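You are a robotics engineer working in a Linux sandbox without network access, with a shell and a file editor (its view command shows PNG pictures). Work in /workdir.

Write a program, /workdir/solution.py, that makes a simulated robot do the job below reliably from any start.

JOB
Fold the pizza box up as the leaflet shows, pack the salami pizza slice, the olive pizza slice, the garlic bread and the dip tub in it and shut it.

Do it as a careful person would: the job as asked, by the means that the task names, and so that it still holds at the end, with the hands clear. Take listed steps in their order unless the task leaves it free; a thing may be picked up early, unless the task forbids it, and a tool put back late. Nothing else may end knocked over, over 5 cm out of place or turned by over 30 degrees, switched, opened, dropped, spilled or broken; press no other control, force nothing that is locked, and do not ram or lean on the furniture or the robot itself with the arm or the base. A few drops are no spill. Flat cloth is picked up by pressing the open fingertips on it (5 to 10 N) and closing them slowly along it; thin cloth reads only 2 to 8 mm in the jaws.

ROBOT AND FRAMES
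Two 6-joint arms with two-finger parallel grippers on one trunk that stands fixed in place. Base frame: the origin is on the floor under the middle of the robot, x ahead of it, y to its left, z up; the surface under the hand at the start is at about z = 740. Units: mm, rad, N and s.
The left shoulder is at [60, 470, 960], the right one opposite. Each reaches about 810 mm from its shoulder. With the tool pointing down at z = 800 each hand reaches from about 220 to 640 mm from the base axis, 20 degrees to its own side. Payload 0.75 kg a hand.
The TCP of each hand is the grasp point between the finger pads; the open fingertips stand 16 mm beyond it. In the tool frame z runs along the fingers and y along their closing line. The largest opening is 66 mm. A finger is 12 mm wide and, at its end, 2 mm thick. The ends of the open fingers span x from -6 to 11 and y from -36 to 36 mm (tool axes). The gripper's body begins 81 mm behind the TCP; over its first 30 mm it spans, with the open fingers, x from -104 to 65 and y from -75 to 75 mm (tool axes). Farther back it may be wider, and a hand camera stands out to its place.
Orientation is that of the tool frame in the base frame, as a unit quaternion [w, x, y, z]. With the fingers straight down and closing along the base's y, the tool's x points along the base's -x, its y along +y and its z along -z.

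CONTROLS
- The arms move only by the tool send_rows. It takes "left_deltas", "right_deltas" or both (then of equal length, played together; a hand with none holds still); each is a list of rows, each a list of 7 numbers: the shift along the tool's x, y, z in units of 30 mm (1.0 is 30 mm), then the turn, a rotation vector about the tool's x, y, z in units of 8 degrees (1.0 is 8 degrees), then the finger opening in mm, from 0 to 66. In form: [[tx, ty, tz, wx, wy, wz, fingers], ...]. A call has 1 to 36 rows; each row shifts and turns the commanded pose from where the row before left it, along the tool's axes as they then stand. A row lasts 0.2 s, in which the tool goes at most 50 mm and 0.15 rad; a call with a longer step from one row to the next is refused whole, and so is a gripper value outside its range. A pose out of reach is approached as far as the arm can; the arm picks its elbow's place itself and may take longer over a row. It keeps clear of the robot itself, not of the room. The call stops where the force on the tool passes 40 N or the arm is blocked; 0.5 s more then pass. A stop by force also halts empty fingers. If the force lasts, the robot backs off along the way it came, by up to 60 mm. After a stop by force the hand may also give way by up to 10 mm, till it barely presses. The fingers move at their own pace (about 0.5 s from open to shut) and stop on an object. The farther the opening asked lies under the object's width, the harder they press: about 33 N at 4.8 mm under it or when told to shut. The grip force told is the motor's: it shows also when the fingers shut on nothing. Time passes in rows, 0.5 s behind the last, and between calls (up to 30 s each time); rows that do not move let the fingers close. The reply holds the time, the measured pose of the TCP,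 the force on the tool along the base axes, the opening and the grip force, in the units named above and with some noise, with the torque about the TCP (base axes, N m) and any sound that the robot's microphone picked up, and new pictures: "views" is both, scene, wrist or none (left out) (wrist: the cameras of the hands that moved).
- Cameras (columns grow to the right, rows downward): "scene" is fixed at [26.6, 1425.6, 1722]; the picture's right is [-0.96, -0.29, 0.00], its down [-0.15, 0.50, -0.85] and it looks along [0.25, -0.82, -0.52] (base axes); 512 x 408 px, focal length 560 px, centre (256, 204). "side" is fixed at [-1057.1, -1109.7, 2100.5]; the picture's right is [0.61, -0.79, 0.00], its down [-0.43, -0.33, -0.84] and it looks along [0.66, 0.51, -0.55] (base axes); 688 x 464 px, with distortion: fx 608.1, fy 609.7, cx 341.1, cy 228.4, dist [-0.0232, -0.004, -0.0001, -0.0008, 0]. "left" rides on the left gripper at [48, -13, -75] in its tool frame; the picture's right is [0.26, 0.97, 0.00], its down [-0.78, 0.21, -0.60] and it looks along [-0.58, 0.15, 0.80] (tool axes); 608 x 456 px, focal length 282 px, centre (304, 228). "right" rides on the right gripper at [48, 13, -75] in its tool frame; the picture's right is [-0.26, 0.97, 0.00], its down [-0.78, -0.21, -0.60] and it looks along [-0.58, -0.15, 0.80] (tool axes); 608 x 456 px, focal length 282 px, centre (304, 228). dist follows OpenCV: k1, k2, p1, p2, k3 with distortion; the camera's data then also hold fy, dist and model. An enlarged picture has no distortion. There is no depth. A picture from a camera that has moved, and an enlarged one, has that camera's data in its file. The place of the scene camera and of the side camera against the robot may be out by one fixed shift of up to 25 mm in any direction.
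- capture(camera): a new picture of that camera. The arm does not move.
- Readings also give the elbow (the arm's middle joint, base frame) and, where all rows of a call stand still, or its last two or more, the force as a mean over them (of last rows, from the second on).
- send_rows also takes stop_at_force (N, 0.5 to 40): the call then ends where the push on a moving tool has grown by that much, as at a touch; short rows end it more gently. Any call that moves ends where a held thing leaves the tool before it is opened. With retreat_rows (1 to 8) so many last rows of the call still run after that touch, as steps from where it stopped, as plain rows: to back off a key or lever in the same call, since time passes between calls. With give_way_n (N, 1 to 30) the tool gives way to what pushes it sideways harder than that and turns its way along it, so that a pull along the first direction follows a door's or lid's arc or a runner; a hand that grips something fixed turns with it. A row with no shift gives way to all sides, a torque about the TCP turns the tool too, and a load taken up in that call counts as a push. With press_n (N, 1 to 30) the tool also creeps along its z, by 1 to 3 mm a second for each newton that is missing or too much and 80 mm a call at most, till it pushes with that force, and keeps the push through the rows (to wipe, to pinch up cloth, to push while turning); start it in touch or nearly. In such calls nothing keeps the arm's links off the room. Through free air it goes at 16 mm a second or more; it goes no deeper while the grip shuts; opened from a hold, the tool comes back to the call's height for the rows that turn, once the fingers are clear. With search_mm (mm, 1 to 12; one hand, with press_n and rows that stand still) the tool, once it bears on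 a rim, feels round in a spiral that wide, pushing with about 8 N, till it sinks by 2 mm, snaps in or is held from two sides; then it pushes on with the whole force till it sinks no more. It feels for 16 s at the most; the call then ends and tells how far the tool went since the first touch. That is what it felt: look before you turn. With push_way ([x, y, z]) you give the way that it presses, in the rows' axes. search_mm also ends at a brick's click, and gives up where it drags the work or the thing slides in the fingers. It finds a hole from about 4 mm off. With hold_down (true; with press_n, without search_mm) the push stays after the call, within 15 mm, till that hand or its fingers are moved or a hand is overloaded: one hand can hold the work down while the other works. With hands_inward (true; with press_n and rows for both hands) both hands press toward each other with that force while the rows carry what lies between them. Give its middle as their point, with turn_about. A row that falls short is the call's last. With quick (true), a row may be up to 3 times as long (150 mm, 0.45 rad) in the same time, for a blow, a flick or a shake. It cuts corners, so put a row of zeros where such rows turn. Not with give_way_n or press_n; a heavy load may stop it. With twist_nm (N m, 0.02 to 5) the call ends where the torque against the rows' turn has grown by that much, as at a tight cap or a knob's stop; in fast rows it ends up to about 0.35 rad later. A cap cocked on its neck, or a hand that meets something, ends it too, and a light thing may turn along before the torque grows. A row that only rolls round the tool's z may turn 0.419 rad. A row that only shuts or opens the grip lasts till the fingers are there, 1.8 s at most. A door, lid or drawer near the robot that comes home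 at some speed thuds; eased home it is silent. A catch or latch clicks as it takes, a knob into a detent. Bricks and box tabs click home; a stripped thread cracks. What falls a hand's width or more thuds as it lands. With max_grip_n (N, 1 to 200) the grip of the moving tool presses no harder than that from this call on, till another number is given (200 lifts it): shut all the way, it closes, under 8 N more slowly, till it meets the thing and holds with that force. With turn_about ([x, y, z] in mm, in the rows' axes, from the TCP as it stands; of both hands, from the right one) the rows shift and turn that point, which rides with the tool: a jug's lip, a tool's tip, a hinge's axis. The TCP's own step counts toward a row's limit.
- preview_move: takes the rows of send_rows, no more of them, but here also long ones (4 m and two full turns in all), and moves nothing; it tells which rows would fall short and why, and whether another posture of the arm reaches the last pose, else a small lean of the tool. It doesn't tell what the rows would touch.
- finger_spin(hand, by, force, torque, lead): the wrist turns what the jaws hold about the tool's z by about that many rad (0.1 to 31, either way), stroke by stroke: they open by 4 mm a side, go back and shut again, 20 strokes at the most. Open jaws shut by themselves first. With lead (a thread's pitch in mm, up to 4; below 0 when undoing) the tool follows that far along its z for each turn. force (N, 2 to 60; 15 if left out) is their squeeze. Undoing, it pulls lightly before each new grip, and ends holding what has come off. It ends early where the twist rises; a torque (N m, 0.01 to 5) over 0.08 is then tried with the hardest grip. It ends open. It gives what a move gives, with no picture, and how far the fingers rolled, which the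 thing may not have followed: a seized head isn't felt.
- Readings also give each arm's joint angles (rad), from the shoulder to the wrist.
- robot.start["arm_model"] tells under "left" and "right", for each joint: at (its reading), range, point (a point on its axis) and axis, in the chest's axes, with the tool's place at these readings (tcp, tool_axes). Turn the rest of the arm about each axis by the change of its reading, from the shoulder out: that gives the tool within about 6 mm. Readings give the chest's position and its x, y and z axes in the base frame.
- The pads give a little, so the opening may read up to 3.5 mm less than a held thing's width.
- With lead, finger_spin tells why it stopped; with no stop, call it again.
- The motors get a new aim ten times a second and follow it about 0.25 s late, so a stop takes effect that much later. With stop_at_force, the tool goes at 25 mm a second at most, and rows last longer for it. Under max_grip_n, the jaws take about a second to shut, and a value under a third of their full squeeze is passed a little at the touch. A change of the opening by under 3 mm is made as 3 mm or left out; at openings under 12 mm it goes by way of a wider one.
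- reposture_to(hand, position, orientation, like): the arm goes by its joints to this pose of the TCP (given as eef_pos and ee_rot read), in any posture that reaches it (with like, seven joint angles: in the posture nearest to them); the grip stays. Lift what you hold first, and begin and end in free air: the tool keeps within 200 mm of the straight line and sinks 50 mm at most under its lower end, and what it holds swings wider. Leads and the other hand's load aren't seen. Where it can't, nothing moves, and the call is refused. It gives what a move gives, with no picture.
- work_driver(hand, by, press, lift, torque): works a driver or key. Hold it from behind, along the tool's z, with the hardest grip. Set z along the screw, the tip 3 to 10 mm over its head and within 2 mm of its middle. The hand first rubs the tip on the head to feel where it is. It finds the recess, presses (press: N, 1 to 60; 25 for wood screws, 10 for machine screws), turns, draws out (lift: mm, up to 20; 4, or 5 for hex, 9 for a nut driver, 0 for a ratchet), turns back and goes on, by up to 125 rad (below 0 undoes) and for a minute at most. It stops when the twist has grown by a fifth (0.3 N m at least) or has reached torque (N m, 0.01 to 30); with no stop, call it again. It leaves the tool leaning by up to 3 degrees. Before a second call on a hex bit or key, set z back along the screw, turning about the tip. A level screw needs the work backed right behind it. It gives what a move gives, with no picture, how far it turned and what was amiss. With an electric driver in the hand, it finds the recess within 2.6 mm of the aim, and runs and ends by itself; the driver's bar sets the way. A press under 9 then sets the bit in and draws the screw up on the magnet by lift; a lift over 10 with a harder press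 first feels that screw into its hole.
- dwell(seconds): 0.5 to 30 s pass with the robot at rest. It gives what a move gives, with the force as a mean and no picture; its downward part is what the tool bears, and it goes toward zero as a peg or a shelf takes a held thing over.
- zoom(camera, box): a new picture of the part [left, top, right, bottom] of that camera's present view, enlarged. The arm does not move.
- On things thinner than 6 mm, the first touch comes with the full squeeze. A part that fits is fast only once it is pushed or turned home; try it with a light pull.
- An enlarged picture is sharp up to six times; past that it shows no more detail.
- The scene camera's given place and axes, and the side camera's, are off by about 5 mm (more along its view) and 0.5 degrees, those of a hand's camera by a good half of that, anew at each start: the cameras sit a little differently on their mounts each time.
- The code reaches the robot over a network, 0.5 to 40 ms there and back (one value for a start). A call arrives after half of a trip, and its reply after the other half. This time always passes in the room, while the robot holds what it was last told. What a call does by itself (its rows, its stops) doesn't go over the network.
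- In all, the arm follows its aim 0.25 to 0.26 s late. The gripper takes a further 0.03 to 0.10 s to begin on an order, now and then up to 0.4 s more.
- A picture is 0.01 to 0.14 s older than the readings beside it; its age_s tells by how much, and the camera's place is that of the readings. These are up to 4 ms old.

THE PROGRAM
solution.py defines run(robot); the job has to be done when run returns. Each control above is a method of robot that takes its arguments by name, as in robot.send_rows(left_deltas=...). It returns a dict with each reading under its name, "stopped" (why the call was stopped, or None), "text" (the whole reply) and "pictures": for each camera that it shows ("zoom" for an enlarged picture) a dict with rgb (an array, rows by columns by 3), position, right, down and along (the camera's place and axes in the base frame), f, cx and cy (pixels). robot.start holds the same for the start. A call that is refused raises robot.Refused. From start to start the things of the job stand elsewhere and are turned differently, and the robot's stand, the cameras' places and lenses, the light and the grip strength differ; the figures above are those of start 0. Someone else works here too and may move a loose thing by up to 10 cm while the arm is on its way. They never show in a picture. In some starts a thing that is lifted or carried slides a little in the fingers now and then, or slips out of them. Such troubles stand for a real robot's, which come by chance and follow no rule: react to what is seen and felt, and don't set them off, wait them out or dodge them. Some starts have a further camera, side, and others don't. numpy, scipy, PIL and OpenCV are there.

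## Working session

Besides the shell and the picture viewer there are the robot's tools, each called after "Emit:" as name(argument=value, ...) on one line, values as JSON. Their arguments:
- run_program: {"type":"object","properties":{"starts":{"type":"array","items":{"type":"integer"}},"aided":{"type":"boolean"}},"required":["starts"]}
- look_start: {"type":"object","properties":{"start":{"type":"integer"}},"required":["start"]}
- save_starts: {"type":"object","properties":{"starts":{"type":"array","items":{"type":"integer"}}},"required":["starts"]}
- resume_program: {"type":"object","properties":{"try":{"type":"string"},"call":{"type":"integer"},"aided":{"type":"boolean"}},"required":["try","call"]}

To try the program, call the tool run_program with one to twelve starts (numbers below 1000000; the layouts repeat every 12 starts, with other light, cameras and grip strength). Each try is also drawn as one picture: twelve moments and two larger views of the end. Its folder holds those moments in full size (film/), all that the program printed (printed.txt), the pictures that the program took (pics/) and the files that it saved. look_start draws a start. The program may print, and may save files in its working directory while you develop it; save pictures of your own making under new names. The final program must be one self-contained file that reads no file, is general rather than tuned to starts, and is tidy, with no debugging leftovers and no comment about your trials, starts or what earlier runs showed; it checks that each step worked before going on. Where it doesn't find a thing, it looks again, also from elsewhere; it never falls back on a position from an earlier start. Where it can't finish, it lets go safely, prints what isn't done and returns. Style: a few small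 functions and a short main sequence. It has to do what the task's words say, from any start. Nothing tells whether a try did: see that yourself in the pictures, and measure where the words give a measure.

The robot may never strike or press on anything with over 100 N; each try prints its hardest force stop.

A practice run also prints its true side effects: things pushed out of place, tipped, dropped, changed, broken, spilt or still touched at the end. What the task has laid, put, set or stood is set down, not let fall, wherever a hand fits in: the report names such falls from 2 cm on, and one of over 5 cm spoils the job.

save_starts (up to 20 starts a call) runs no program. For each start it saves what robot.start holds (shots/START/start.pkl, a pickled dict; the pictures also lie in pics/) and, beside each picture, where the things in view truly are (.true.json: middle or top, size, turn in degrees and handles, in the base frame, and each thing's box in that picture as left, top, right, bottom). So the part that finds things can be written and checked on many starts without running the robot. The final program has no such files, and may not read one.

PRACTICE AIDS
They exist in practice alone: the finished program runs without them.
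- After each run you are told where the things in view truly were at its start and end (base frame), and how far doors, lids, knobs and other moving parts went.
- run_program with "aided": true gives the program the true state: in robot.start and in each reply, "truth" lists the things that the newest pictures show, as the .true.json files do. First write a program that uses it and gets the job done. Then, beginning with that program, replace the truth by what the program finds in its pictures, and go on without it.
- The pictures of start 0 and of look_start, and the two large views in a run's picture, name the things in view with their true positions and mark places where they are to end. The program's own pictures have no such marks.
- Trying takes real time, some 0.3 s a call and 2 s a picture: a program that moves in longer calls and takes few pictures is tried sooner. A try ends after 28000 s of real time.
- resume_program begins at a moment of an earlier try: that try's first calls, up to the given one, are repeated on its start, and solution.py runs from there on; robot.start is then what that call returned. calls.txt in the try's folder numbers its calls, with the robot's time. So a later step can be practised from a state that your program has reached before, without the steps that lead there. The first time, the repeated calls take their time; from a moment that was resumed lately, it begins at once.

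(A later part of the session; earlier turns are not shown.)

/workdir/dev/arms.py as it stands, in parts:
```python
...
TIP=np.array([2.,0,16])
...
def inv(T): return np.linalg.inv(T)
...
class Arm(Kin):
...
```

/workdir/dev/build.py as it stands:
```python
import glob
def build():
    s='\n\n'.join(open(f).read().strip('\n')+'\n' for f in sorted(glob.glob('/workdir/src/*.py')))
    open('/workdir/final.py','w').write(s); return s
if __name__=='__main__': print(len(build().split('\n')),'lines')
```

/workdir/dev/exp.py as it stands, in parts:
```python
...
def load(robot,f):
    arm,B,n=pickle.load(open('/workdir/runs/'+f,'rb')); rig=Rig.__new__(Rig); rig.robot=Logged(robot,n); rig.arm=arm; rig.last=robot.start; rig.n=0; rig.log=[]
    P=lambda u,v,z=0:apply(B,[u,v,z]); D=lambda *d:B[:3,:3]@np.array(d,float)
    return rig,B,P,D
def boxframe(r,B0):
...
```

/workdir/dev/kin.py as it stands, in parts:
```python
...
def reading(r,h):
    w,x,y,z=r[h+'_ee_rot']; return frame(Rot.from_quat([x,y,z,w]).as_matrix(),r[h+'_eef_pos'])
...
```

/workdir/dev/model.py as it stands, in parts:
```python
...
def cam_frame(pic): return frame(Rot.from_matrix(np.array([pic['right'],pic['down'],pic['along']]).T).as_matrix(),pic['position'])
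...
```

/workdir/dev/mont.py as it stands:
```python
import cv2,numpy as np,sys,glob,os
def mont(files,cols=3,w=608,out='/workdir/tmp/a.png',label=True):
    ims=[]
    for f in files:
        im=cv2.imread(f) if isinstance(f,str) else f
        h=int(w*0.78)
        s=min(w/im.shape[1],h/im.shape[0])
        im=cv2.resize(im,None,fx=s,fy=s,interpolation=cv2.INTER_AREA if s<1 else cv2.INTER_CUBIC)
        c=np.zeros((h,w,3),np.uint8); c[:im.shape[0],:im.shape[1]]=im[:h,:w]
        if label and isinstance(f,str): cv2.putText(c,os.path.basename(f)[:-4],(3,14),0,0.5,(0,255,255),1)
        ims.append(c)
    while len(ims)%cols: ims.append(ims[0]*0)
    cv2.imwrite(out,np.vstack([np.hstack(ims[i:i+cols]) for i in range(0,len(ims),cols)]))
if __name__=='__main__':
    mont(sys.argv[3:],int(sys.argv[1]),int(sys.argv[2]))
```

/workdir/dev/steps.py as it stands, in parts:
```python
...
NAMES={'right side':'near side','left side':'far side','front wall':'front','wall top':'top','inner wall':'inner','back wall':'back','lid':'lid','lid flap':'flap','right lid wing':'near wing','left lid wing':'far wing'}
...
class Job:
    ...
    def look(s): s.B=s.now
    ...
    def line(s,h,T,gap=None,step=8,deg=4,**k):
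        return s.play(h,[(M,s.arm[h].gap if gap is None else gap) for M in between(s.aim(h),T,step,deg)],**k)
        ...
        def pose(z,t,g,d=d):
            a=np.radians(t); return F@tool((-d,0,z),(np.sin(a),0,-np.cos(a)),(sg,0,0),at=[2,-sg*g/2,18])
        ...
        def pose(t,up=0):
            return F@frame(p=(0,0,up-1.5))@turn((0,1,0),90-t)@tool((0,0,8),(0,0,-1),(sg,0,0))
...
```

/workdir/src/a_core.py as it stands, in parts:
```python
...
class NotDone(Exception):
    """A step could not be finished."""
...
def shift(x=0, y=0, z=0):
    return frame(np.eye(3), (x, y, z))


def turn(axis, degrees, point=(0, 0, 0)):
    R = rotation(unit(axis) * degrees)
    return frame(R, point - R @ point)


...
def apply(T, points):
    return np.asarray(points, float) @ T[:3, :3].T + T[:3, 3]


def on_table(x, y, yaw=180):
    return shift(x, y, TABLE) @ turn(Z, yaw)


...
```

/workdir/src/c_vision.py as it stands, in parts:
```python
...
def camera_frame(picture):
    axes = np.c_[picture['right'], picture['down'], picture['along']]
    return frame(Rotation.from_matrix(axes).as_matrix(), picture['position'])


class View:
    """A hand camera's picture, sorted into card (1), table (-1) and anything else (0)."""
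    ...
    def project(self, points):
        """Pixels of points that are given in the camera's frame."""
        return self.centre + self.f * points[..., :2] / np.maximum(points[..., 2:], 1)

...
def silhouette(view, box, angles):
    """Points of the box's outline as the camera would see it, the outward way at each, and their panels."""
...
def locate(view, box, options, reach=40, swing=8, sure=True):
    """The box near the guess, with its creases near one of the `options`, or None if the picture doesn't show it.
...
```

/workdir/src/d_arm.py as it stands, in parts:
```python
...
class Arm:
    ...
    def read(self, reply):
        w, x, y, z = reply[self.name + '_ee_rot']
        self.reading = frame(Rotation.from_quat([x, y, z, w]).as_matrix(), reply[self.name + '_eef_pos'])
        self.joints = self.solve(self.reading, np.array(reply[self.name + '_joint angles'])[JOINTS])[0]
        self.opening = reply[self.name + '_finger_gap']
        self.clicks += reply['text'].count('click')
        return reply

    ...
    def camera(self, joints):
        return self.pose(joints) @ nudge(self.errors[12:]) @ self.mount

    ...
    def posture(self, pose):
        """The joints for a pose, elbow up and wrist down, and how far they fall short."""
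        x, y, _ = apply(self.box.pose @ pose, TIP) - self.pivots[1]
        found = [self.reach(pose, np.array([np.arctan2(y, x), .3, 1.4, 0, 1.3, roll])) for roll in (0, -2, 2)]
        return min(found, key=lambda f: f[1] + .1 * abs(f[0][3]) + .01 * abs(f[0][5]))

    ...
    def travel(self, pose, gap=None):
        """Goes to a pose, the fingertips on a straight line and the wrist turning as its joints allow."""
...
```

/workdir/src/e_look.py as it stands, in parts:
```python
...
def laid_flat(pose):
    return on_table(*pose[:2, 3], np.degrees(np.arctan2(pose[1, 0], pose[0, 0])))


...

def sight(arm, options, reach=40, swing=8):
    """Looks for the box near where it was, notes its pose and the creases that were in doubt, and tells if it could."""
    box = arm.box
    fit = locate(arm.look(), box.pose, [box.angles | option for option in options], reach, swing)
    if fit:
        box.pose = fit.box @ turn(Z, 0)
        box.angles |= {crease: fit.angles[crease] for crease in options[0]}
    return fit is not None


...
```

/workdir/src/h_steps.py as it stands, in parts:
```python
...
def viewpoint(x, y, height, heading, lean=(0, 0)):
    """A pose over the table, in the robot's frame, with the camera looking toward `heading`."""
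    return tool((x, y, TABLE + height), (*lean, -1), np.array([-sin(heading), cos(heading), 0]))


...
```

```bash
cd /workdir; python3 - <<'E'
s=open('src/e_look.py').read()
a=s.index('def sight(')
s=s[:a]+'''def sight(arm, options=({},), reach=40, swing=8):
    """Looks for the box near where it was, notes its pose and the creases that were in doubt, and tells if it could."""
    box = arm.box
    fit = locate(arm.look(), laid_flat(box.pose), [box.angles | option for option in options], reach, swing)
    if fit:
        box.pose = fit.box
        box.angles |= {crease: fit.angles[crease] for crease in options[0]}
    return fit is not None


def hover(arm, pose, gap=OPEN, options=({},)):
    """Takes the hand to a pose over the box and makes sure of the box from there, if need be from higher up."""
    for swing in (0, 30, -30, 0):
        arm.travel(pose, gap)
        if not sight(arm, options):
            arm.travel(shift(z=110) @ turn(Z, swing, pose[:3, 3]) @ pose, OPEN)
            sight(arm, options, 130, 30)
        elif norm(apply(arm.aim, TIP) - apply(pose, TIP)) < 30:
            return
    raise NotDone('the box was lost from sight')
'''
open('src/e_look.py','w').write(s)
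E
cat > dev/harness.py <<'E'
"""dev: runs final.py's steps with logging against the truth, saves/restores state"""
import sys,pickle,time,types,traceback,numpy as np
sys.path.insert(0,'/workdir/dev')
from build import build
from exp import boxframe,Logged
from steps import NAMES
F=types.ModuleType('final'); sys.modules['final']=F
SRC=build(); exec(compile(SRC,'/workdir/final.py','exec'),F.__dict__)
np.set_printoptions(precision=1,suppress=True,linewidth=170)
REN={'top':'wall top','inner':'inner wall','flap':'lid flap'}
S=types.SimpleNamespace(B=None,ang={},E={},log=[],robot=None,things={},verbose=1,shots=0)
def short(n): return ''.join(w[0] for w in n.split())+('' if ' ' in n else n[1:3])
def out(*a,end='\n'):
    print(*a,end=end)
def note(r):
    if r.get('truth'):
        S.B=boxframe(r,S.B)
        for t in r['truth']:
            if 'now' in t: n=NAMES[t['name'][10:]]; S.ang[REN.get(n,n)]=t['now']
            else: S.things[t['name']]=t
class Spy(Logged):
    def __getattr__(s,k):
        f=getattr(s._r,k)
        def g(**kw):
            r=f(**kw); s.n+=1; note(r); s.last=r
            odd=[l[:70] for l in r['text'].split('\n') if not l.startswith(('t:','left_','right_','chest','left joints','right joints','stops so far','picture','Picture')) and l.strip()]
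            if odd and k!='capture' and S.verbose: out(f' >>{s.n}',odd[:2],end=' ')
            return r
        return g
def wrap(name,after):
    f=getattr(F,name)
    def g(*a,**k):
        r=f(*a,**k); after(r,*a,**k); return r
    setattr(F,name,g)
def where(B): return f'({B[0,3]:.0f},{B[1,3]:.0f},{np.degrees(np.arctan2(B[1,0],B[0,0]))%360:.0f})'
def after_locate(r,view,box,options,*a,**k):
    S.fit=r; S.log.append(dict(call=S.robot.n,camera=view.camera,guess=box,options=options,a=a,k=k,fit=r,B=S.B,ang=dict(S.ang)))
    if r is None: out(f' NOFIT@{S.robot.n}',end=' ')
def after_survey(r,arm,*a,**k):
    if S.B is not None: S.E[arm.name]=S.B@F.inv(arm.box.pose)
    if S.verbose>1: out(arm.name,'cal',arm.errors,arm.mount[:3,3],where(arm.box.pose),S.B is not None and where(S.B))
def after_sight(r,arm,options=({},),*a,**k):
    if not r: return
    txt=' '.join(f'{short(c)}={arm.box.angles[c]:.0f}'+(f'/{S.ang.get(c,0):.0f}' if S.B is not None else '') for c in options[0])
    if S.B is not None and arm.name in S.E:
        p=F.apply(arm.at,F.TIP)*(1,1,0); e=F.apply(F.inv(S.B)@S.E[arm.name]@arm.box.pose,p)-p
        if S.verbose>1 or np.abs(e).max()>4: txt+=' e'+','.join(f'{x:.0f}' for x in e)
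    if S.verbose>1 or S.fit.misses>.15*S.fit.hits: txt+=f' h{S.fit.hits}-{S.fit.misses}'
    if txt and S.verbose: out(f'[{txt.strip()}]',end=' ')
wrap('locate',after_locate); wrap('survey',after_survey); wrap('sight',after_sight)
def save(tag,left,right):
    for a in (left,right): a.robot=None
    pickle.dump((left,right,S.B,S.ang,S.E,S.things,S.robot.n),open(f'{tag}.pkl','wb'))
    for a in (left,right): a.robot=S.robot
    out(f'\n== {tag} @{S.robot.n}',where(S.B) if S.B is not None else where(left.box.pose),' '.join(f'{short(n)}={v:.0f}' for n,v in S.ang.items() if abs(v)>2))
def begin(robot,state=None,verbose=1):
    S.verbose=verbose; open('final_used.py','w').write(SRC)
    if state:
        left,right,S.B,S.ang,S.E,S.things,n=pickle.load(open('/workdir/runs/'+state,'rb')); S.robot=left.robot=right.robot=Spy(robot,n)
    else:
        S.robot=Spy(robot); box=F.SimpleNamespace(pose=F.on_table(400,-130),angles=dict.fromkeys(F.PANELS,0.))
        left,right=F.Arm(S.robot,'left',box),F.Arm(S.robot,'right',box)
    note(robot.start); return left,right
def go(robot,first=0,last=99,state=None,verbose=1,then=None):
    left,right=begin(robot,state,verbose); t=time.time()
    try:
        for k,(name,step) in list(enumerate(F.STEPS))[first:last+1]:
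            step(left,right); save(f's{k}',left,right)
        if then: then(left,right)
    except F.NotDone as e: out('\nNOT DONE:',e); save('fail',left,right)
    except Exception: out(traceback.format_exc()[-700:])
    finally:
        pickle.dump(S.log,open('log.pkl','wb')); out(f'{time.time()-t:.0f}s')
E
cat > solution.py <<'E'
import sys; sys.path.insert(0,'/workdir/dev')
from harness import *
def run(robot): go(robot,0,0,verbose=2)
E
python3 -c "
import sys; sys.path.insert(0,'dev')
from harness import *
r=pickle.load(open('shots/0/start.pkl','rb'))
class R: start=r
box=F.SimpleNamespace(pose=np.eye(4),angles={})
for h,V in (('right',[(290,-190,310,0),(290,-60,310,0),(290,-330,310,0),(300, -130, 190, 0), (400, -110, 130, 80), (340, -380, 130, -90), (430, -230, 150, 10, (-.3, 0)),(360, -150, 120, -70, (0, .5)), (330, -300, 150, 60, (.3, -.3)),(370,-440,260,0)]),('left',[(330, 30, 220, -60), (340, 40, 130, -100), (370, 20, 130, -10, (0, -.6)), (320, 0, 120, -90, (.3, -.7)),(300, 20, 150, 10),(370,330,260,0)])):
  a=F.Arm(R,h,box)
  for v in V: q,m=a.posture(F.viewpoint(*v)); print(h,v,q.round(2),round(m,1))
"
```

```text
right (290, -190, 310, 0) [0.9 0.  1.5 0.  1.6 0.9] 0.0
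right (290, -60, 310, 0) [1.1 0.4 0.9 0.  1.8 1.1] 0.0
right (290, -330, 310, 0) [ 0.5 -0.3  1.9  0.   1.6  0.5] 0.0
right (300, -130, 190, 0) [0.9 0.2 1.6 0.  1.3 0.9] 0.0
right (400, -110, 130, 80) [ 0.8  0.6  1.3 -0.   1.3 -0.6] 0.0
right (340, -380, 130, -90) [ 0.3 -0.   2.2  0.   0.9  1.9] 0.0
right (430, -230, 150, 10, (-0.3, 0)) [0.5 0.6 1.3 0.1 1.5 0.3] 0.0
right (360, -150, 120, -70, (0, 0.5)) [0.6 0.3 2.  0.6 0.7 1.5] 0.0
right (330, -300, 150, 60, (0.3, -0.3)) [ 0.8  0.   2.1 -0.5  1.1  0. ] 0.0
right (370, -440, 260, 0) [ 0.1 -0.1  1.9  0.   1.4  0.1] 0.0
left (330, 30, 220, -60) [ 1.   0.6  1.  -0.   1.6 -0. ] 0.0
left (340, 40, 130, -100) [ 1.   0.6  1.2 -0.   1.3 -0.8] 0.0
left (370, 20, 130, -10, (0, -0.6)) [0.8 0.5 1.6 0.5 0.8 0.3] 0.0
left (320, 0, 120, -90, (0.3, -0.7)) [ 1.   0.4  1.8  0.3  0.3 -0.7] 0.0
left (300, 20, 150, 10) [1.1 0.6 1.2 0.  1.4 1.2] 0.0
left (370, 330, 260, 0) [ 0.4 -0.1  1.8  0.   1.4  0.4] 0.0
```

```bash
cd /workdir; sed -i 's/np.array(\[np.arctan2(y, x), .3, 1.4, 0, 1.3, roll\])/np.array([waist, .3, 1.4, 0, 1.3, roll])/; s/^        x, y, _ = apply(self.box.pose @ pose, TIP) - self.pivots\[1\]/&\n        waist = np.arctan2(y, x) * self.axes[0, 2]/' src/d_arm.py
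```

```text
(no output)
```

Emit:
run_program(starts=[0,6,9], aided=true)

```text
start 0: the program ran to its end; ended at 3 s after 2 calls; force stops 0; side effects: none; picture: runs/066_start0/film.png
truly, at the start (base frame, mm): pizza box middle [426.0, -43.0, 741.0], turned -160.0 degrees; salami pizza slice middle [577.0, 375.0, 762.0], turned -150.0 degrees; pizza box inside top [427.0, -45.0, 743.0], turned -160.0 degrees; olive pizza slice middle [501.0, 317.0, 762.0], turned 25.0 degrees; garlic bread middle [415.0, 284.0, 761.0], turned 123.0 degrees; dip tub middle [346.0, 249.0, 763.0], turned 117.0 degrees; pizza board middle [472.0, 312.0, 746.0], turned 117.0 degrees; pizza box inner wall middle [364.0, 126.0, 741.0], turned to 0.0 degrees (shut 90.0, open 0.0); pizza box right front ear middle [269.0, 35.0, 741.0], turned to -0.0 degrees (shut 90.0, open 0.0); pizza box right side middle [313.0, -85.0, 741.0], turned to 0.0 degrees (shut 90.0, open 0.0); pizza box wall top middle [373.0, 100.0, 741.0], turned to 0.0 degrees (shut 90.0, open 0.0); pizza box front wall middle [383.0, 75.0, 741.0], turned to -0.0 degrees (shut 90.0, open 0.0); pizza box left front ear middle [495.0, 118.0, 741.0], turned to -0.0 degrees (shut 90.0, open 0.0); pizza box right back ear middle [357.0, -203.0, 741.0], turned to 0.0 degrees (shut 90.0, open 0.0); pizza box back wall middle [470.0, -162.0, 741.0], turned to -0.0 degrees (shut 90.0, open 0.0); pizza box left side middle [540.0, -2.0, 741.0], turned to 0.0 degrees (shut 90.0, open 0.0)
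truly, at the end (base frame, mm): pizza box middle [426.0, -43.0, 741.0], turned -160.0 degrees; salami pizza slice middle [577.0, 375.0, 762.0], turned -150.0 degrees; pizza box inside top [427.0, -45.0, 743.0], turned -160.0 degrees; olive pizza slice middle [501.0, 317.0, 762.0], turned 25.0 degrees; garlic bread middle [415.0, 284.0, 761.0], turned 123.0 degrees; dip tub middle [346.0, 249.0, 763.0], turned 117.0 degrees; pizza board middle [472.0, 312.0, 746.0], turned 117.0 degrees; pizza box inner wall middle [364.0, 126.0, 741.0], turned to 0.0 degrees (shut 90.0, open 0.0); pizza box wall top middle [373.0, 100.0, 741.0], turned to 0.0 degrees (shut 90.0, open 0.0); pizza box right back ear middle [357.0, -203.0, 741.0], turned to 0.0 degrees (shut 90.0, open 0.0); pizza box front wall middle [383.0, 75.0, 741.0], turned to -0.0 degrees (shut 90.0, open 0.0); pizza box left front ear middle [495.0, 118.0, 741.0], turned to -0.0 degrees (shut 90.0, open 0.0); pizza box right side middle [313.0, -85.0, 741.0], turned to 0.0 degrees (shut 90.0, open 0.0); pizza box right lid wing middle [408.0, -316.0, 741.0], turned to 0.0 degrees (shut 90.0, open 0.0); pizza box back wall middle [470.0, -162.0, 741.0], turned to -0.0 degrees (shut 90.0, open 0.0); pizza box right front ear middle [269.0, 35.0, 741.0], turned to -0.0 degrees (shut 90.0, open 0.0)
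truly, parts that move: pizza box inner wall turns from 90 (shut) to 0 (open) degrees: 0 at the start, 0 to 0 on the way, 0 at the end; pizza box right front ear turns from 90 (shut) to 0 (open) degrees: -0 at the start, -0 to -0 on the way, -0 at the end; pizza box right side turns from 90 (shut) to 0 (open) degrees: 0 at the start, 0 to 0 on the way, 0 at the end; pizza box wall top turns from 90 (shut) to 0 (open) degrees: 0 at the start, 0 to 0 on the way, 0 at the end; pizza box front wall turns from 90 (shut) to 0 (open) degrees: -0 at the start, -0 to -0 on the way, -0 at the end; pizza box left front ear turns from 90 (shut) to 0 (open) degrees: -0 at the start, -0 to -0 on the way, -0 at the end; pizza box right back ear turns from 90 (shut) to 0 (open) degrees: 0 at the start, 0 to 0 on the way, 0 at the end; pizza box back wall turns from 90 (shut) to 0 (open) degrees: -0 at the start, -0 to -0 on the way, -0 at the end
in lay_out
    survey(right, [viewpoint(290, y, 310, 0) for y in (-190, -60, -330)], 1, 260, 60)
    ~~~~~~^^^^^^^^^^^^^^^^^^^^^^^^^^^^^^^^^^^^^^^^^^^^^^^^^^^^^^^^^^^^^^^^^^^^^^^^^^^
  File "/workdir/dev/harness.py", line 33, in g
    r=f(*a,**k); after(r,*a,**k); return r
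  File "/workdir/final.py", line 505, in survey
    view = arm.look()
  File "/workdir/final.py", line 455, in look
    picture = self.read(self.robot.capture(camera=self.name))['pictures'][self.name]
              ~~~~~~~~~^^^^^^^^^^^^^^^^^^^^^^^^^^^^^^^^^^^^^^
  File "/workdir/final.py", line 328, in read
    w, x, y, z = reply[self.name + '_ee_rot']
                 ~~~~~^^^^^^^^^^^^^^^^^^^^^^^
KeyError: 'right_ee_rot'

4s

start 6: the program ran to its end; ended at 2 s after 2 calls; force stops 0; side effects: none; picture: runs/066_start6/film.png
truly, at the start (base frame, mm): pizza box middle [447.0, -327.0, 741.0], turned -173.0 degrees; salami pizza slice middle [643.0, 251.0, 762.0], turned 166.0 degrees; pizza box inside top [448.0, -328.0, 743.0], turned -173.0 degrees; olive pizza slice middle [548.0, 261.0, 762.0], turned -19.0 degrees; garlic bread middle [463.0, 297.0, 761.0], turned 79.0 degrees; dip tub middle [388.0, 320.0, 763.0], turned 73.0 degrees; pizza box inner wall middle [424.0, -148.0, 741.0], turned to 0.0 degrees (shut 90.0, open 0.0); pizza box wall top middle [428.0, -175.0, 741.0], turned to -0.0 degrees (shut 90.0, open 0.0); pizza box right front ear middle [311.0, -216.0, 741.0], turned to -0.0 degrees (shut 90.0, open 0.0); pizza box front wall middle [431.0, -202.0, 741.0], turned to -0.0 degrees (shut 90.0, open 0.0); pizza box left front ear middle [550.0, -185.0, 741.0], turned to -0.0 degrees (shut 90.0, open 0.0); pizza box right side middle [328.0, -342.0, 741.0], turned to 0.0 degrees (shut 90.0, open 0.0); pizza board middle [523.0, 278.0, 746.0], turned 73.0 degrees; pizza box left side middle [567.0, -311.0, 741.0], turned to 0.0 degrees (shut 90.0, open 0.0)
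truly, at the end (base frame, mm): pizza box middle [447.0, -327.0, 741.0], turned -173.0 degrees; salami pizza slice middle [643.0, 251.0, 762.0], turned 166.0 degrees; pizza box inside top [448.0, -328.0, 743.0], turned -173.0 degrees; olive pizza slice middle [548.0, 261.0, 762.0], turned -19.0 degrees; garlic bread middle [463.0, 297.0, 761.0], turned 79.0 degrees; dip tub middle [388.0, 320.0, 763.0], turned 73.0 degrees; pizza box right front ear middle [311.0, -216.0, 741.0], turned to -0.0 degrees (shut 90.0, open 0.0); pizza box wall top middle [428.0, -175.0, 741.0], turned to -0.0 degrees (shut 90.0, open 0.0); pizza box inner wall middle [424.0, -148.0, 741.0], turned to 0.0 degrees (shut 90.0, open 0.0); pizza box front wall middle [431.0, -202.0, 741.0], turned to -0.0 degrees (shut 90.0, open 0.0); pizza box right side middle [328.0, -342.0, 741.0], turned to 0.0 degrees (shut 90.0, open 0.0); pizza board middle [523.0, 278.0, 746.0], turned 73.0 degrees; pizza box left front ear middle [550.0, -185.0, 741.0], turned to -0.0 degrees (shut 90.0, open 0.0); pizza box right back ear middle [344.0, -466.0, 741.0], turned to 0.0 degrees (shut 90.0, open 0.0); pizza box left side middle [567.0, -311.0, 741.0], turned to 0.0 degrees (shut 90.0, open 0.0)
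truly, parts that move: pizza box inner wall turns from 90 (shut) to 0 (open) degrees: 0 at the start, 0 to 0 on the way, 0 at the end; pizza box wall top turns from 90 (shut) to 0 (open) degrees: -0 at the start, -0 to -0 on the way, -0 at the end; pizza box right front ear turns from 90 (shut) to 0 (open) degrees: -0 at the start, -0 to -0 on the way, -0 at the end; pizza box front wall turns from 90 (shut) to 0 (open) degrees: -0 at the start, -0 to -0 on the way, -0 at the end; pizza box left front ear turns from 90 (shut) to 0 (open) degrees: -0 at the start, -0 to -0 on the way, -0 at the end; pizza box right side turns from 90 (shut) to 0 (open) degrees: 0 at the start, 0 to 0 on the way, 0 at the end; pizza box left side turns from 90 (shut) to 0 (open) degrees: 0 at the start, 0 to 0 on the way, 0 at the end; pizza box right back ear turns from 90 (shut) to 0 (open) degrees: 0 at the start, 0 to 0 on the way, 0 at the end
in lay_out
    survey(right, [viewpoint(290, y, 310, 0) for y in (-190, -60, -330)], 1, 260, 60)
    ~~~~~~^^^^^^^^^^^^^^^^^^^^^^^^^^^^^^^^^^^^^^^^^^^^^^^^^^^^^^^^^^^^^^^^^^^^^^^^^^^
  File "/workdir/dev/harness.py", line 33, in g
    r=f(*a,**k); after(r,*a,**k); return r
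  File "/workdir/final.py", line 505, in survey
    view = arm.look()
  File "/workdir/final.py", line 455, in look
    picture = self.read(self.robot.capture(camera=self.name))['pictures'][self.name]
              ~~~~~~~~~^^^^^^^^^^^^^^^^^^^^^^^^^^^^^^^^^^^^^^
  File "/workdir/final.py", line 328, in read
    w, x, y, z = reply[self.name + '_ee_rot']
                 ~~~~~^^^^^^^^^^^^^^^^^^^^^^^
KeyError: 'right_ee_rot'

4s

start 9: the program ran to its end; ended at 2 s after 2 calls; force stops 0; side effects: none; picture: runs/066_start9/film.png
truly, at the start (base frame, mm): pizza box middle [313.0, -106.0, 741.0], turned 143.0 degrees; salami pizza slice middle [485.0, 385.0, 762.0], turned -142.0 degrees; pizza box inside top [312.0, -107.0, 743.0], turned 143.0 degrees; olive pizza slice middle [419.0, 316.0, 762.0], turned 33.0 degrees; garlic bread middle [339.0, 271.0, 761.0], turned 131.0 degrees; dip tub middle [275.0, 226.0, 763.0], turned 125.0 degrees; pizza box right side middle [217.0, -33.0, 741.0], turned to 0.0 degrees (shut 90.0, open 0.0); pizza box right front ear middle [294.0, 69.0, 741.0], turned to 0.0 degrees (shut 90.0, open 0.0); pizza box front wall middle [389.0, -5.0, 741.0], turned to -0.0 degrees (shut 90.0, open 0.0); pizza board middle [390.0, 307.0, 746.0], turned 125.0 degrees; pizza box wall top middle [406.0, 17.0, 741.0], turned to -0.0 degrees (shut 90.0, open 0.0); pizza box inner wall middle [422.0, 38.0, 741.0], turned to -0.0 degrees (shut 90.0, open 0.0); pizza box right back ear middle [142.0, -133.0, 741.0], turned to 0.0 degrees (shut 90.0, open 0.0); pizza box back wall middle [238.0, -206.0, 741.0], turned to -0.0 degrees (shut 90.0, open 0.0); pizza box left side middle [410.0, -178.0, 741.0], turned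 to 0.0 degrees (shut 90.0, open 0.0); pizza box left front ear middle [486.0, -76.0, 741.0], turned to -0.0 degrees (shut 90.0, open 0.0)
truly, at the end (base frame, mm): pizza box middle [313.0, -106.0, 741.0], turned 143.0 degrees; salami pizza slice middle [485.0, 385.0, 762.0], turned -142.0 degrees; pizza box inside top [312.0, -107.0, 743.0], turned 143.0 degrees; olive pizza slice middle [419.0, 316.0, 762.0], turned 33.0 degrees; garlic bread middle [339.0, 271.0, 761.0], turned 131.0 degrees; dip tub middle [275.0, 226.0, 763.0], turned 125.0 degrees; pizza board middle [390.0, 307.0, 746.0], turned 125.0 degrees; pizza box back wall middle [238.0, -206.0, 741.0], turned to -0.0 degrees (shut 90.0, open 0.0); pizza box left back ear middle [335.0, -278.0, 741.0], turned to 0.0 degrees (shut 90.0, open 0.0); pizza box left side middle [410.0, -178.0, 741.0], turned to 0.0 degrees (shut 90.0, open 0.0); pizza box right back ear middle [142.0, -133.0, 741.0], turned to 0.0 degrees (shut 90.0, open 0.0); pizza box lid middle [165.0, -303.0, 741.0], turned to 0.0 degrees (shut 90.0, open 0.0); pizza box right side middle [217.0, -33.0, 741.0], turned to 0.0 degrees (shut 90.0, open 0.0); pizza box left lid wing middle [252.0, -372.0, 741.0], turned to 0.0 degrees (shut 90.0, open 0.0); pizza box front wall middle [389.0, -5.0, 741.0], turned to -0.0 degrees (shut 90.0, open 0.0); pizza box left front ear middle [486.0, -76.0, 741.0], turned to -0.0 degrees (shut 90.0, open 0.0)
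truly, parts that move: pizza box right side turns from 90 (shut) to 0 (open) degrees: 0 at the start, 0 to 0 on the way, 0 at the end; pizza box right front ear turns from 90 (shut) to 0 (open) degrees: 0 at the start, 0 to 0 on the way, 0 at the end; pizza box front wall turns from 90 (shut) to 0 (open) degrees: -0 at the start, -0 to -0 on the way, -0 at the end; pizza box wall top turns from 90 (shut) to 0 (open) degrees: -0 at the start, -0 to -0 on the way, -0 at the end; pizza box inner wall turns from 90 (shut) to 0 (open) degrees: -0 at the start, -0 to -0 on the way, -0 at the end; pizza box right back ear turns from 90 (shut) to 0 (open) degrees: 0 at the start, 0 to 0 on the way, 0 at the end; pizza box back wall turns from 90 (shut) to 0 (open) degrees: -0 at the start, -0 to -0 on the way, -0 at the end; pizza box left side turns from 90 (shut) to 0 (open) degrees: 0 at the start, 0 to 0 on the way, 0 at the end
in lay_out
    survey(right, [viewpoint(290, y, 310, 0) for y in (-190, -60, -330)], 1, 260, 60)
    ~~~~~~^^^^^^^^^^^^^^^^^^^^^^^^^^^^^^^^^^^^^^^^^^^^^^^^^^^^^^^^^^^^^^^^^^^^^^^^^^^
  File "/workdir/dev/harness.py", line 33, in g
    r=f(*a,**k); after(r,*a,**k); return r
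  File "/workdir/final.py", line 505, in survey
    view = arm.look()
  File "/workdir/final.py", line 455, in look
    picture = self.read(self.robot.capture(camera=self.name))['pictures'][self.name]
              ~~~~~~~~~^^^^^^^^^^^^^^^^^^^^^^^^^^^^^^^^^^^^^^
  File "/workdir/final.py", line 328, in read
    w, x, y, z = reply[self.name + '_ee_rot']
                 ~~~~~^^^^^^^^^^^^^^^^^^^^^^^
KeyError: 'right_ee_rot'

4s
```

```bash
cd /workdir; python3 - <<'E'
s=open('src/d_arm.py').read()
s=s.replace('''        picture = self.read(self.robot.capture(camera=self.name))['pictures'][self.name]
        return View(picture, self.camera(self.joints))''','''        return View(self.robot.capture(camera=self.name)['pictures'][self.name], self.camera(self.joints))''')
open('src/d_arm.py','w').write(s)
s=open('dev/harness.py').read()
s=s.replace("note(r); s.last=r","note(r)\n            if k=='capture' and S.verbose>2:\n                from kin import reading\n                h=kw['camera']; out('creep',F.six(F.inv(reading(s.last,h))@F.camera_frame(r['pictures'][h])@F.inv(F.inv(reading(s.start,h))@F.camera_frame(s.start['pictures'][h]))).round(2)*10,end=' ')\n            if k!='capture': s.last=r")
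open('dev/harness.py','w').write(s)
E
sed -i 's/verbose=2/verbose=3/' solution.py
```

```text
(no output)
```

Emit:
run_program(starts=[0], aided=true)

```text
start 0: the program ran to its end; ended at 80 s after 39 calls; force stops 0; side effects: none; picture: runs/067_start0/film.png
truly, at the start (base frame, mm): pizza box middle [426.0, -43.0, 741.0], turned -160.0 degrees; salami pizza slice middle [577.0, 375.0, 762.0], turned -150.0 degrees; pizza box inside top [427.0, -45.0, 743.0], turned -160.0 degrees; olive pizza slice middle [501.0, 317.0, 762.0], turned 25.0 degrees; garlic bread middle [415.0, 284.0, 761.0], turned 123.0 degrees; dip tub middle [346.0, 249.0, 763.0], turned 117.0 degrees; pizza board middle [472.0, 312.0, 746.0], turned 117.0 degrees; pizza box inner wall middle [364.0, 126.0, 741.0], turned to 0.0 degrees (shut 90.0, open 0.0); pizza box right front ear middle [269.0, 35.0, 741.0], turned to -0.0 degrees (shut 90.0, open 0.0); pizza box right side middle [313.0, -85.0, 741.0], turned to 0.0 degrees (shut 90.0, open 0.0); pizza box wall top middle [373.0, 100.0, 741.0], turned to 0.0 degrees (shut 90.0, open 0.0); pizza box front wall middle [383.0, 75.0, 741.0], turned to -0.0 degrees (shut 90.0, open 0.0); pizza box left front ear middle [495.0, 118.0, 741.0], turned to -0.0 degrees (shut 90.0, open 0.0); pizza box right back ear middle [357.0, -203.0, 741.0], turned to 0.0 degrees (shut 90.0, open 0.0); pizza box back wall middle [470.0, -162.0, 741.0], turned to -0.0 degrees (shut 90.0, open 0.0); pizza box left side middle [540.0, -2.0, 741.0], turned to 0.0 degrees (shut 90.0, open 0.0)
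truly, at the end (base frame, mm): pizza box middle [338.0, -220.0, 741.0], turned -157.0 degrees; salami pizza slice middle [577.0, 375.0, 762.0], turned -150.0 degrees; pizza box inside top [339.0, -222.0, 743.0], turned -157.0 degrees; olive pizza slice middle [501.0, 317.0, 762.0], turned 25.0 degrees; garlic bread middle [415.0, 284.0, 761.0], turned 123.0 degrees; dip tub middle [346.0, 249.0, 763.0], turned 117.0 degrees; pizza box right lid wing middle [335.0, -493.0, 742.0], turned to 0.0 degrees (shut 90.0, open 0.0); pizza box lid middle [435.0, -446.0, 742.0], turned to -0.0 degrees (shut 90.0, open 0.0); pizza board middle [472.0, 312.0, 746.0], turned 117.0 degrees; pizza box back wall middle [388.0, -336.0, 742.0], turned to 0.0 degrees (shut 90.0, open 0.0); pizza box right back ear middle [277.0, -383.0, 742.0], turned to 0.2 degrees (shut 90.0, open 0.0); pizza box lid flap middle [481.0, -553.0, 742.0], turned to 0.0 degrees (shut 90.0, open 0.0); pizza box left lid wing middle [539.0, -405.0, 742.0], turned to 0.1 degrees (shut 90.0, open 0.0); pizza box left back ear middle [498.0, -287.0, 742.0], turned to 0.3 degrees (shut 90.0, open 0.0); pizza box right side middle [227.0, -268.0, 742.0], turned to 0.3 degrees (shut 90.0, open 0.0); pizza box left side middle [449.0, -172.0, 742.0], turned to 0.3 degrees (shut 90.0, open 0.0)
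truly, parts that move: pizza box inner wall turns from 90 (shut) to 0 (open) degrees: 0 at the start, 0 to 0 on the way, -0 at the end; pizza box right front ear turns from 90 (shut) to 0 (open) degrees: -0 at the start, -0 to -0 on the way, 0 at the end; pizza box right side turns from 90 (shut) to 0 (open) degrees: 0 at the start, 0 to 0.3 on the way, 0.3 at the end; pizza box wall top turns from 90 (shut) to 0 (open) degrees: 0 at the start, 0 to 0 on the way, -0 at the end; pizza box front wall turns from 90 (shut) to 0 (open) degrees: -0 at the start, -0 to 0.1 on the way, 0.1 at the end; pizza box left front ear turns from 90 (shut) to 0 (open) degrees: -0 at the start, -0 to 0.2 on the way, 0.2 at the end; pizza box right back ear turns from 90 (shut) to 0 (open) degrees: 0 at the start, 0 to 0.2 on the way, 0.2 at the end; pizza box back wall turns from 90 (shut) to 0 (open) degrees: -0 at the start, -0 to -0 on the way, 0 at the end
creep [-0.  -1.5 -0.9  0.5  0.6  0.3] right cal [-0.  -0.1 -0.1 -3.7 -1.2 -0.   0.   0.   0.6  0.  -0.   0.  -0.  -0.  -0.   0.  -0.1 -0. ] [ 47.8  13.3 -79.5] (439,-52,200) (426,-43,200)
creep [ -8.6 -12.1   1.6  -0.2  -0.1  -0.6] [e-1,2,1 h125-0] creep [-11.8 -14.5   0.6   0.5  -0.2  -0.5] [e3,1,1 h114-2] creep [-11.  -12.6   0.1  -0.1   0.7   0.5] [e3,-0,1 h111-6] creep [ 1.3  7.4 -5.5  0.5  1.  -0.1] creep [-9.9 -7.2 -0.  -1.   0.4 -1.2] creep [  4.9 -10.2   1.    1.9   0.5   0.4]  NOFIT@19 creep [-1.3  2.4 -1.9  0.9  0.5 -1.1]  NOFIT@21 creep [ 4.7 -8.6  4.2  0.6  0.8  0.4] creep [-8.8 -1.1 -4.6  0.3 -0.1 -1. ] right cal [ 0.   0.1 -0.4 -3.7 -0.8  0.8 -0.  -0.   0.4 -0.1 -0.  -0.   0.3  0.2  0.  -0.1 -0.1  0. ] [ 47.8  13.3 -79.5] (349,-230,202) (338,-220,203)
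creep [-5.7  1.5  4.8  0.3  0.9  0.1] creep [-5.3  7.5  5.6  1.1  0.4  1. ] creep [ 0.3  5.7  6.6  0.  -0.8 -0.5] creep [-5.6  8.5  4.   0.1  0.1  0.6] creep [-0.2  4.8  3.1 -0.7  0.4  0.3] left cal [ 0.   0.   0.2 -1.6 -1.7 -0.4 -0.  -0.  -1.1  0.  -0.1 -0.   0.5 -0.1  0.   0.1  0.3  0. ] [ 47.7 -16.4 -74.9] (349,-219,204) (338,-220,203)

== s0 @39 (338,-220,203) 
121s
```

```bash
cd /workdir; ls runs/067_start0/pics | head -8; cat > dev/dbg.py <<'E'
"""python3 dev/dbg.py run [calls...|none|all] : re-fits logged looks and draws them"""
import sys,glob,json,cv2; sys.path.insert(0,'/workdir/dev')
from harness import *
from mont import mont
def entries(run):
    L=pickle.load(open(f'/workdir/runs/{run}/log.pkl','rb'))
    fs=sorted(f for f in glob.glob(f'/workdir/runs/{run}/pics/*.png') if f.endswith(('left.png','right.png')) and not f.split('/')[-1].startswith('000'))
    info=[(f,json.load(open(f[:-4]+'.json'))) for f in fs]
    for e in L:
        n=e.get('shot')
        f,j=info[n] if n is not None else info[L.index(e) if False else [id(x) for x in L].index(id(e))]
        e['file']=f; e['pic']=dict(rgb=cv2.imread(f)[...,::-1],f=j['f'],cx=j['cx'],cy=j['cy'])
    return L
def draw(e,fit):
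    v=F.View(e['pic'],e['camera']); im=e['pic']['rgb'][...,::-1].copy()
    for B,A,col in [(e['guess'],e['options'][0],(255,0,0))]+([(fit.box,fit.angles,(0,0,255))] if fit else []):
        P,_,_=F.silhouette(v,B,A)
        for p in v.project(F.apply(F.inv(v.camera)@B,P)): cv2.circle(im,(int(p[0]+.5),int(p[1]+.5)),1,col,-1)
    cv2.putText(im,f"{e['call']} "+(f'{fit.hits}-{fit.misses}' if fit else 'none'),(5,440),0,.8,(0,255,255),2)
    return im
def refit(e,loose=False):
    v=F.View(e['pic'],e['camera']); best=[]; r0=F.refine
    def r(*a): best.append(r0(*a)); return best[-1]
    F.refine=r; f=F.locate(v,e['guess'],e['options'],*e['a'],**e['k']); F.refine=r0
    return f or (max(best,key=lambda f:f.hits-2*f.misses) if loose else None)
if __name__=='__main__':
    L=entries(sys.argv[1]); a=sys.argv[2:]
    sel=[e for e in L if a==['all'] or (a==['none'] and e['fit'] is None) or str(e['call']) in a]
    mont([draw(e,refit(e,True)) for e in sel],min(len(sel),3 if len(sel)<7 else 4),608 if len(sel)<5 else 400)
E
python3 - <<'E'
s=open('/workdir/dev/harness.py').read()
s=s.replace("dict(call=S.robot.n,","dict(call=S.robot.n,shot=S.shots-1,").replace("            if k=='capture' and S.verbose>2","            if k=='capture' and kw['camera'] in ('left','right'): S.shots+=1\n            if k=='capture' and S.verbose>2")
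open('/workdir/dev/harness.py','w').write(s)
E
python3 dev/dbg.py 067_start0 all
```

```text
000_left.json
000_left.png
000_right.json
000_right.png
000_scene.json
000_scene.png
000_side.json
000_side.pngTraceback (most recent call last):
  File "/workdir/dev/dbg.py", line 29, in <module>
    mont([draw(e,refit(e,True)) for e in sel],min(len(sel),3 if len(sel)<7 else 4),608 if len(sel)<5 else 400)
                 ~~~~~^^^^^^^^
  File "/workdir/dev/dbg.py", line 24, in refit
    F.refine=r; f=F.locate(v,e['guess'],e['options'],*e['a'],**e['k']); F.refine=r0
                  ~~~~~~~~^^^^^^^^^^^^^^^^^^^^^^^^^^^^^^^^^^^^^^^^^^^^
  File "/workdir/dev/harness.py", line 38, in g
    r=f(*a,**k); after(r,*a,**k); return r
                 ~~~~~^^^^^^^^^^
  File "/workdir/dev/harness.py", line 42, in after_locate
    S.fit=r; S.log.append(dict(call=S.robot.n,shot=S.shots-1,camera=view.camera,guess=box,options=options,a=a,k=k,fit=r,B=S.B,ang=dict(S.ang)))
                                    ^^^^^^^^^
AttributeError: 'NoneType' object has no attribute 'n'
```

View /workdir/tmp/a.png

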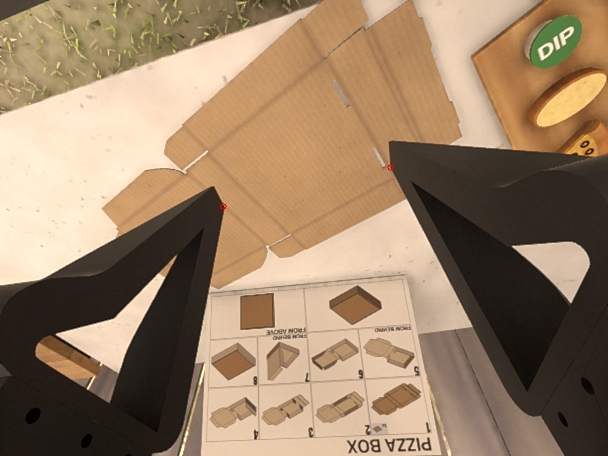

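```bash
cd /workdir; sed -i 's/^def after_locate(r,view,box,options,\*a,\*\*k):/&\n    if S.robot is None: return/' dev/harness.py; python3 dev/dbg.py 067_start0 all
```

```text
(no output)
```

View /workdir/tmp/a.png

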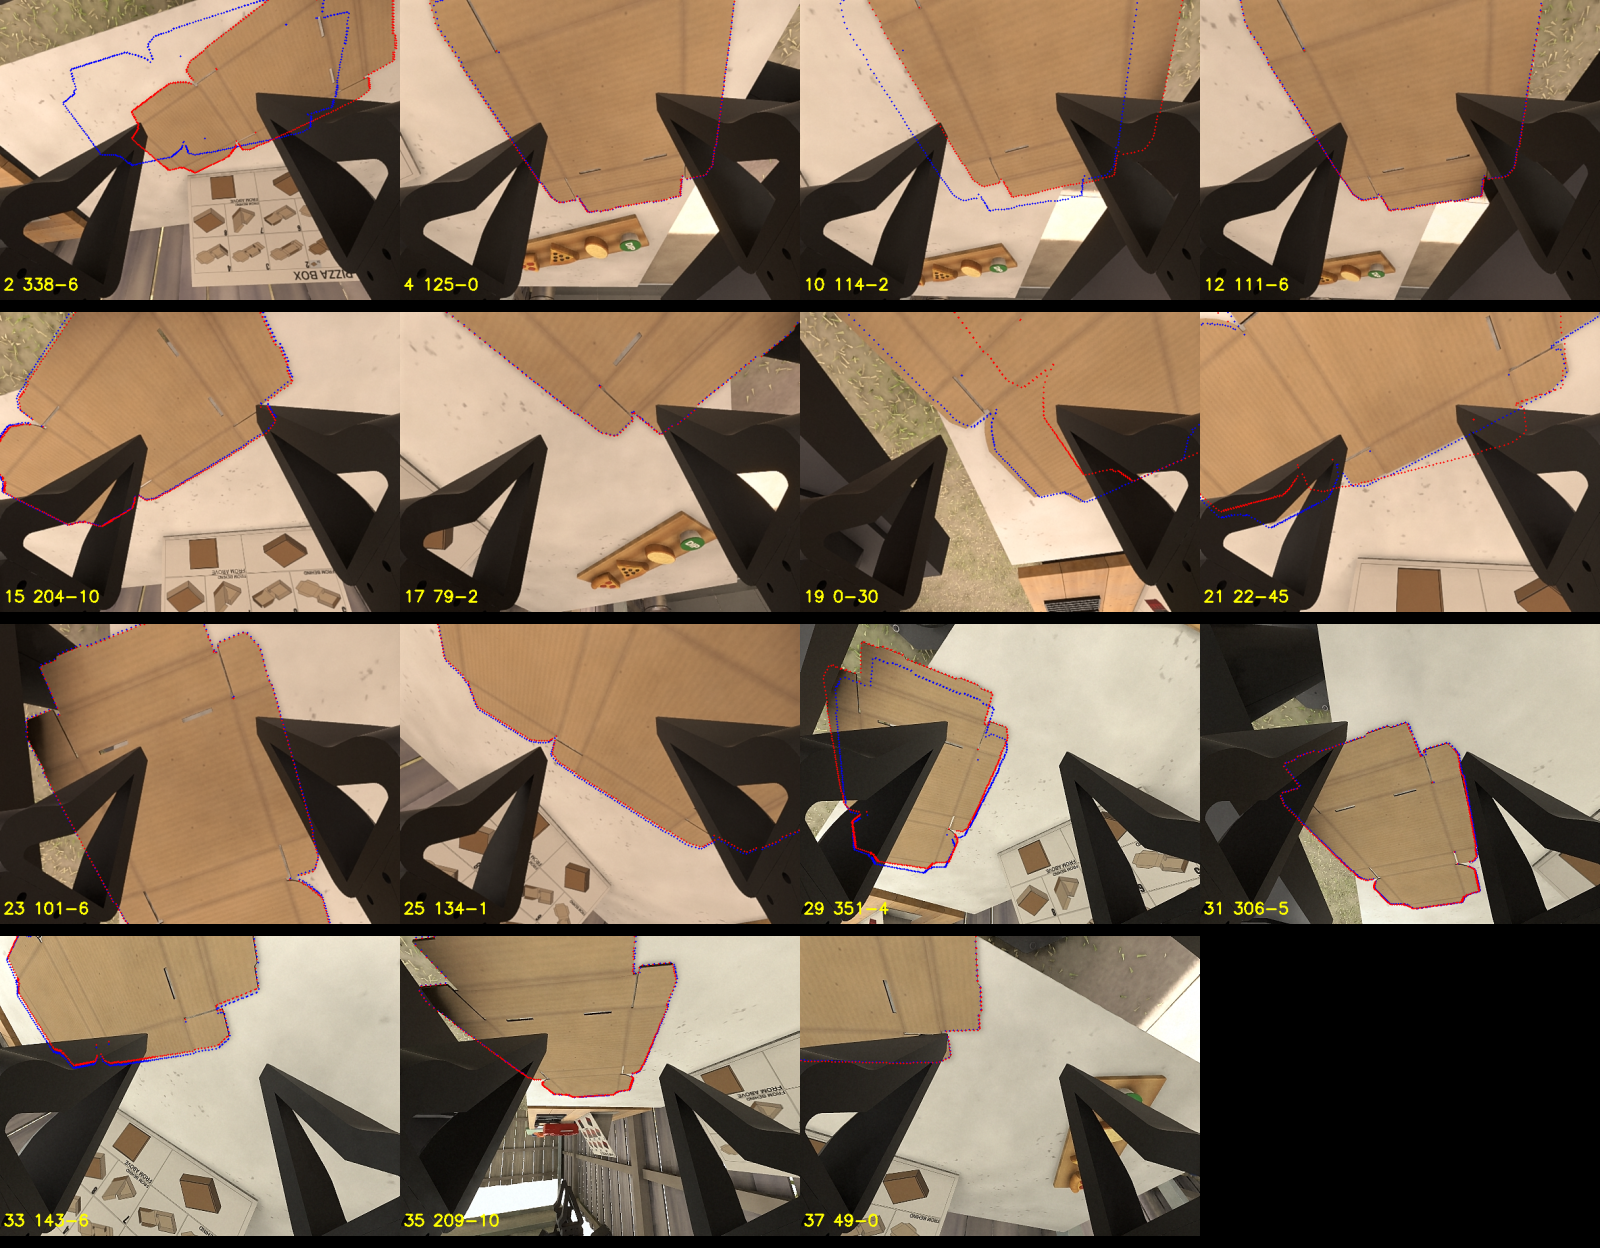

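```bash
cd /workdir; cat > tmp/t4.py <<'E'
import sys,pickle; sys.path.insert(0,'dev')
import numpy as np,cv2
from model import cam_frame
ims=[]
for i in range(12):
    r=pickle.load(open(f'shots/{i}/start.pkl','rb')); pic=r['pictures']['scene']; C=cam_frame(pic)
    ys=np.arange(550,-750,-3.3); xs=np.arange(800,50,-3.3)
    Y,X=np.meshgrid(ys,xs); P=np.stack([X,Y,0*X+740],-1); d=(P-C[:3,3])@C[:3,:3]
    im=cv2.remap(pic['rgb'][...,::-1].copy(),(pic['cx']+pic['f']*d[...,0]/d[...,2]).astype('f4'),(pic['cy']+pic['f']*d[...,1]/d[...,2]).astype('f4'),cv2.INTER_LINEAR)
    for x in (250,560): cv2.line(im,(0,int((800-x)/3.3)),(400,int((800-x)/3.3)),(0,0,255),1)
    for y in (0,-400): cv2.line(im,(int((550-y)/3.3),0),(int((550-y)/3.3),300),(255,0,0),1)
    cv2.putText(im,str(i),(3,20),0,.7,(0,255,255),2); ims.append(im)
cv2.imwrite('tmp/a.png',np.vstack([np.hstack(ims[i:i+4]) for i in (0,4,8)]))
E
python3 tmp/t4.py
```

```text
(no output)
```

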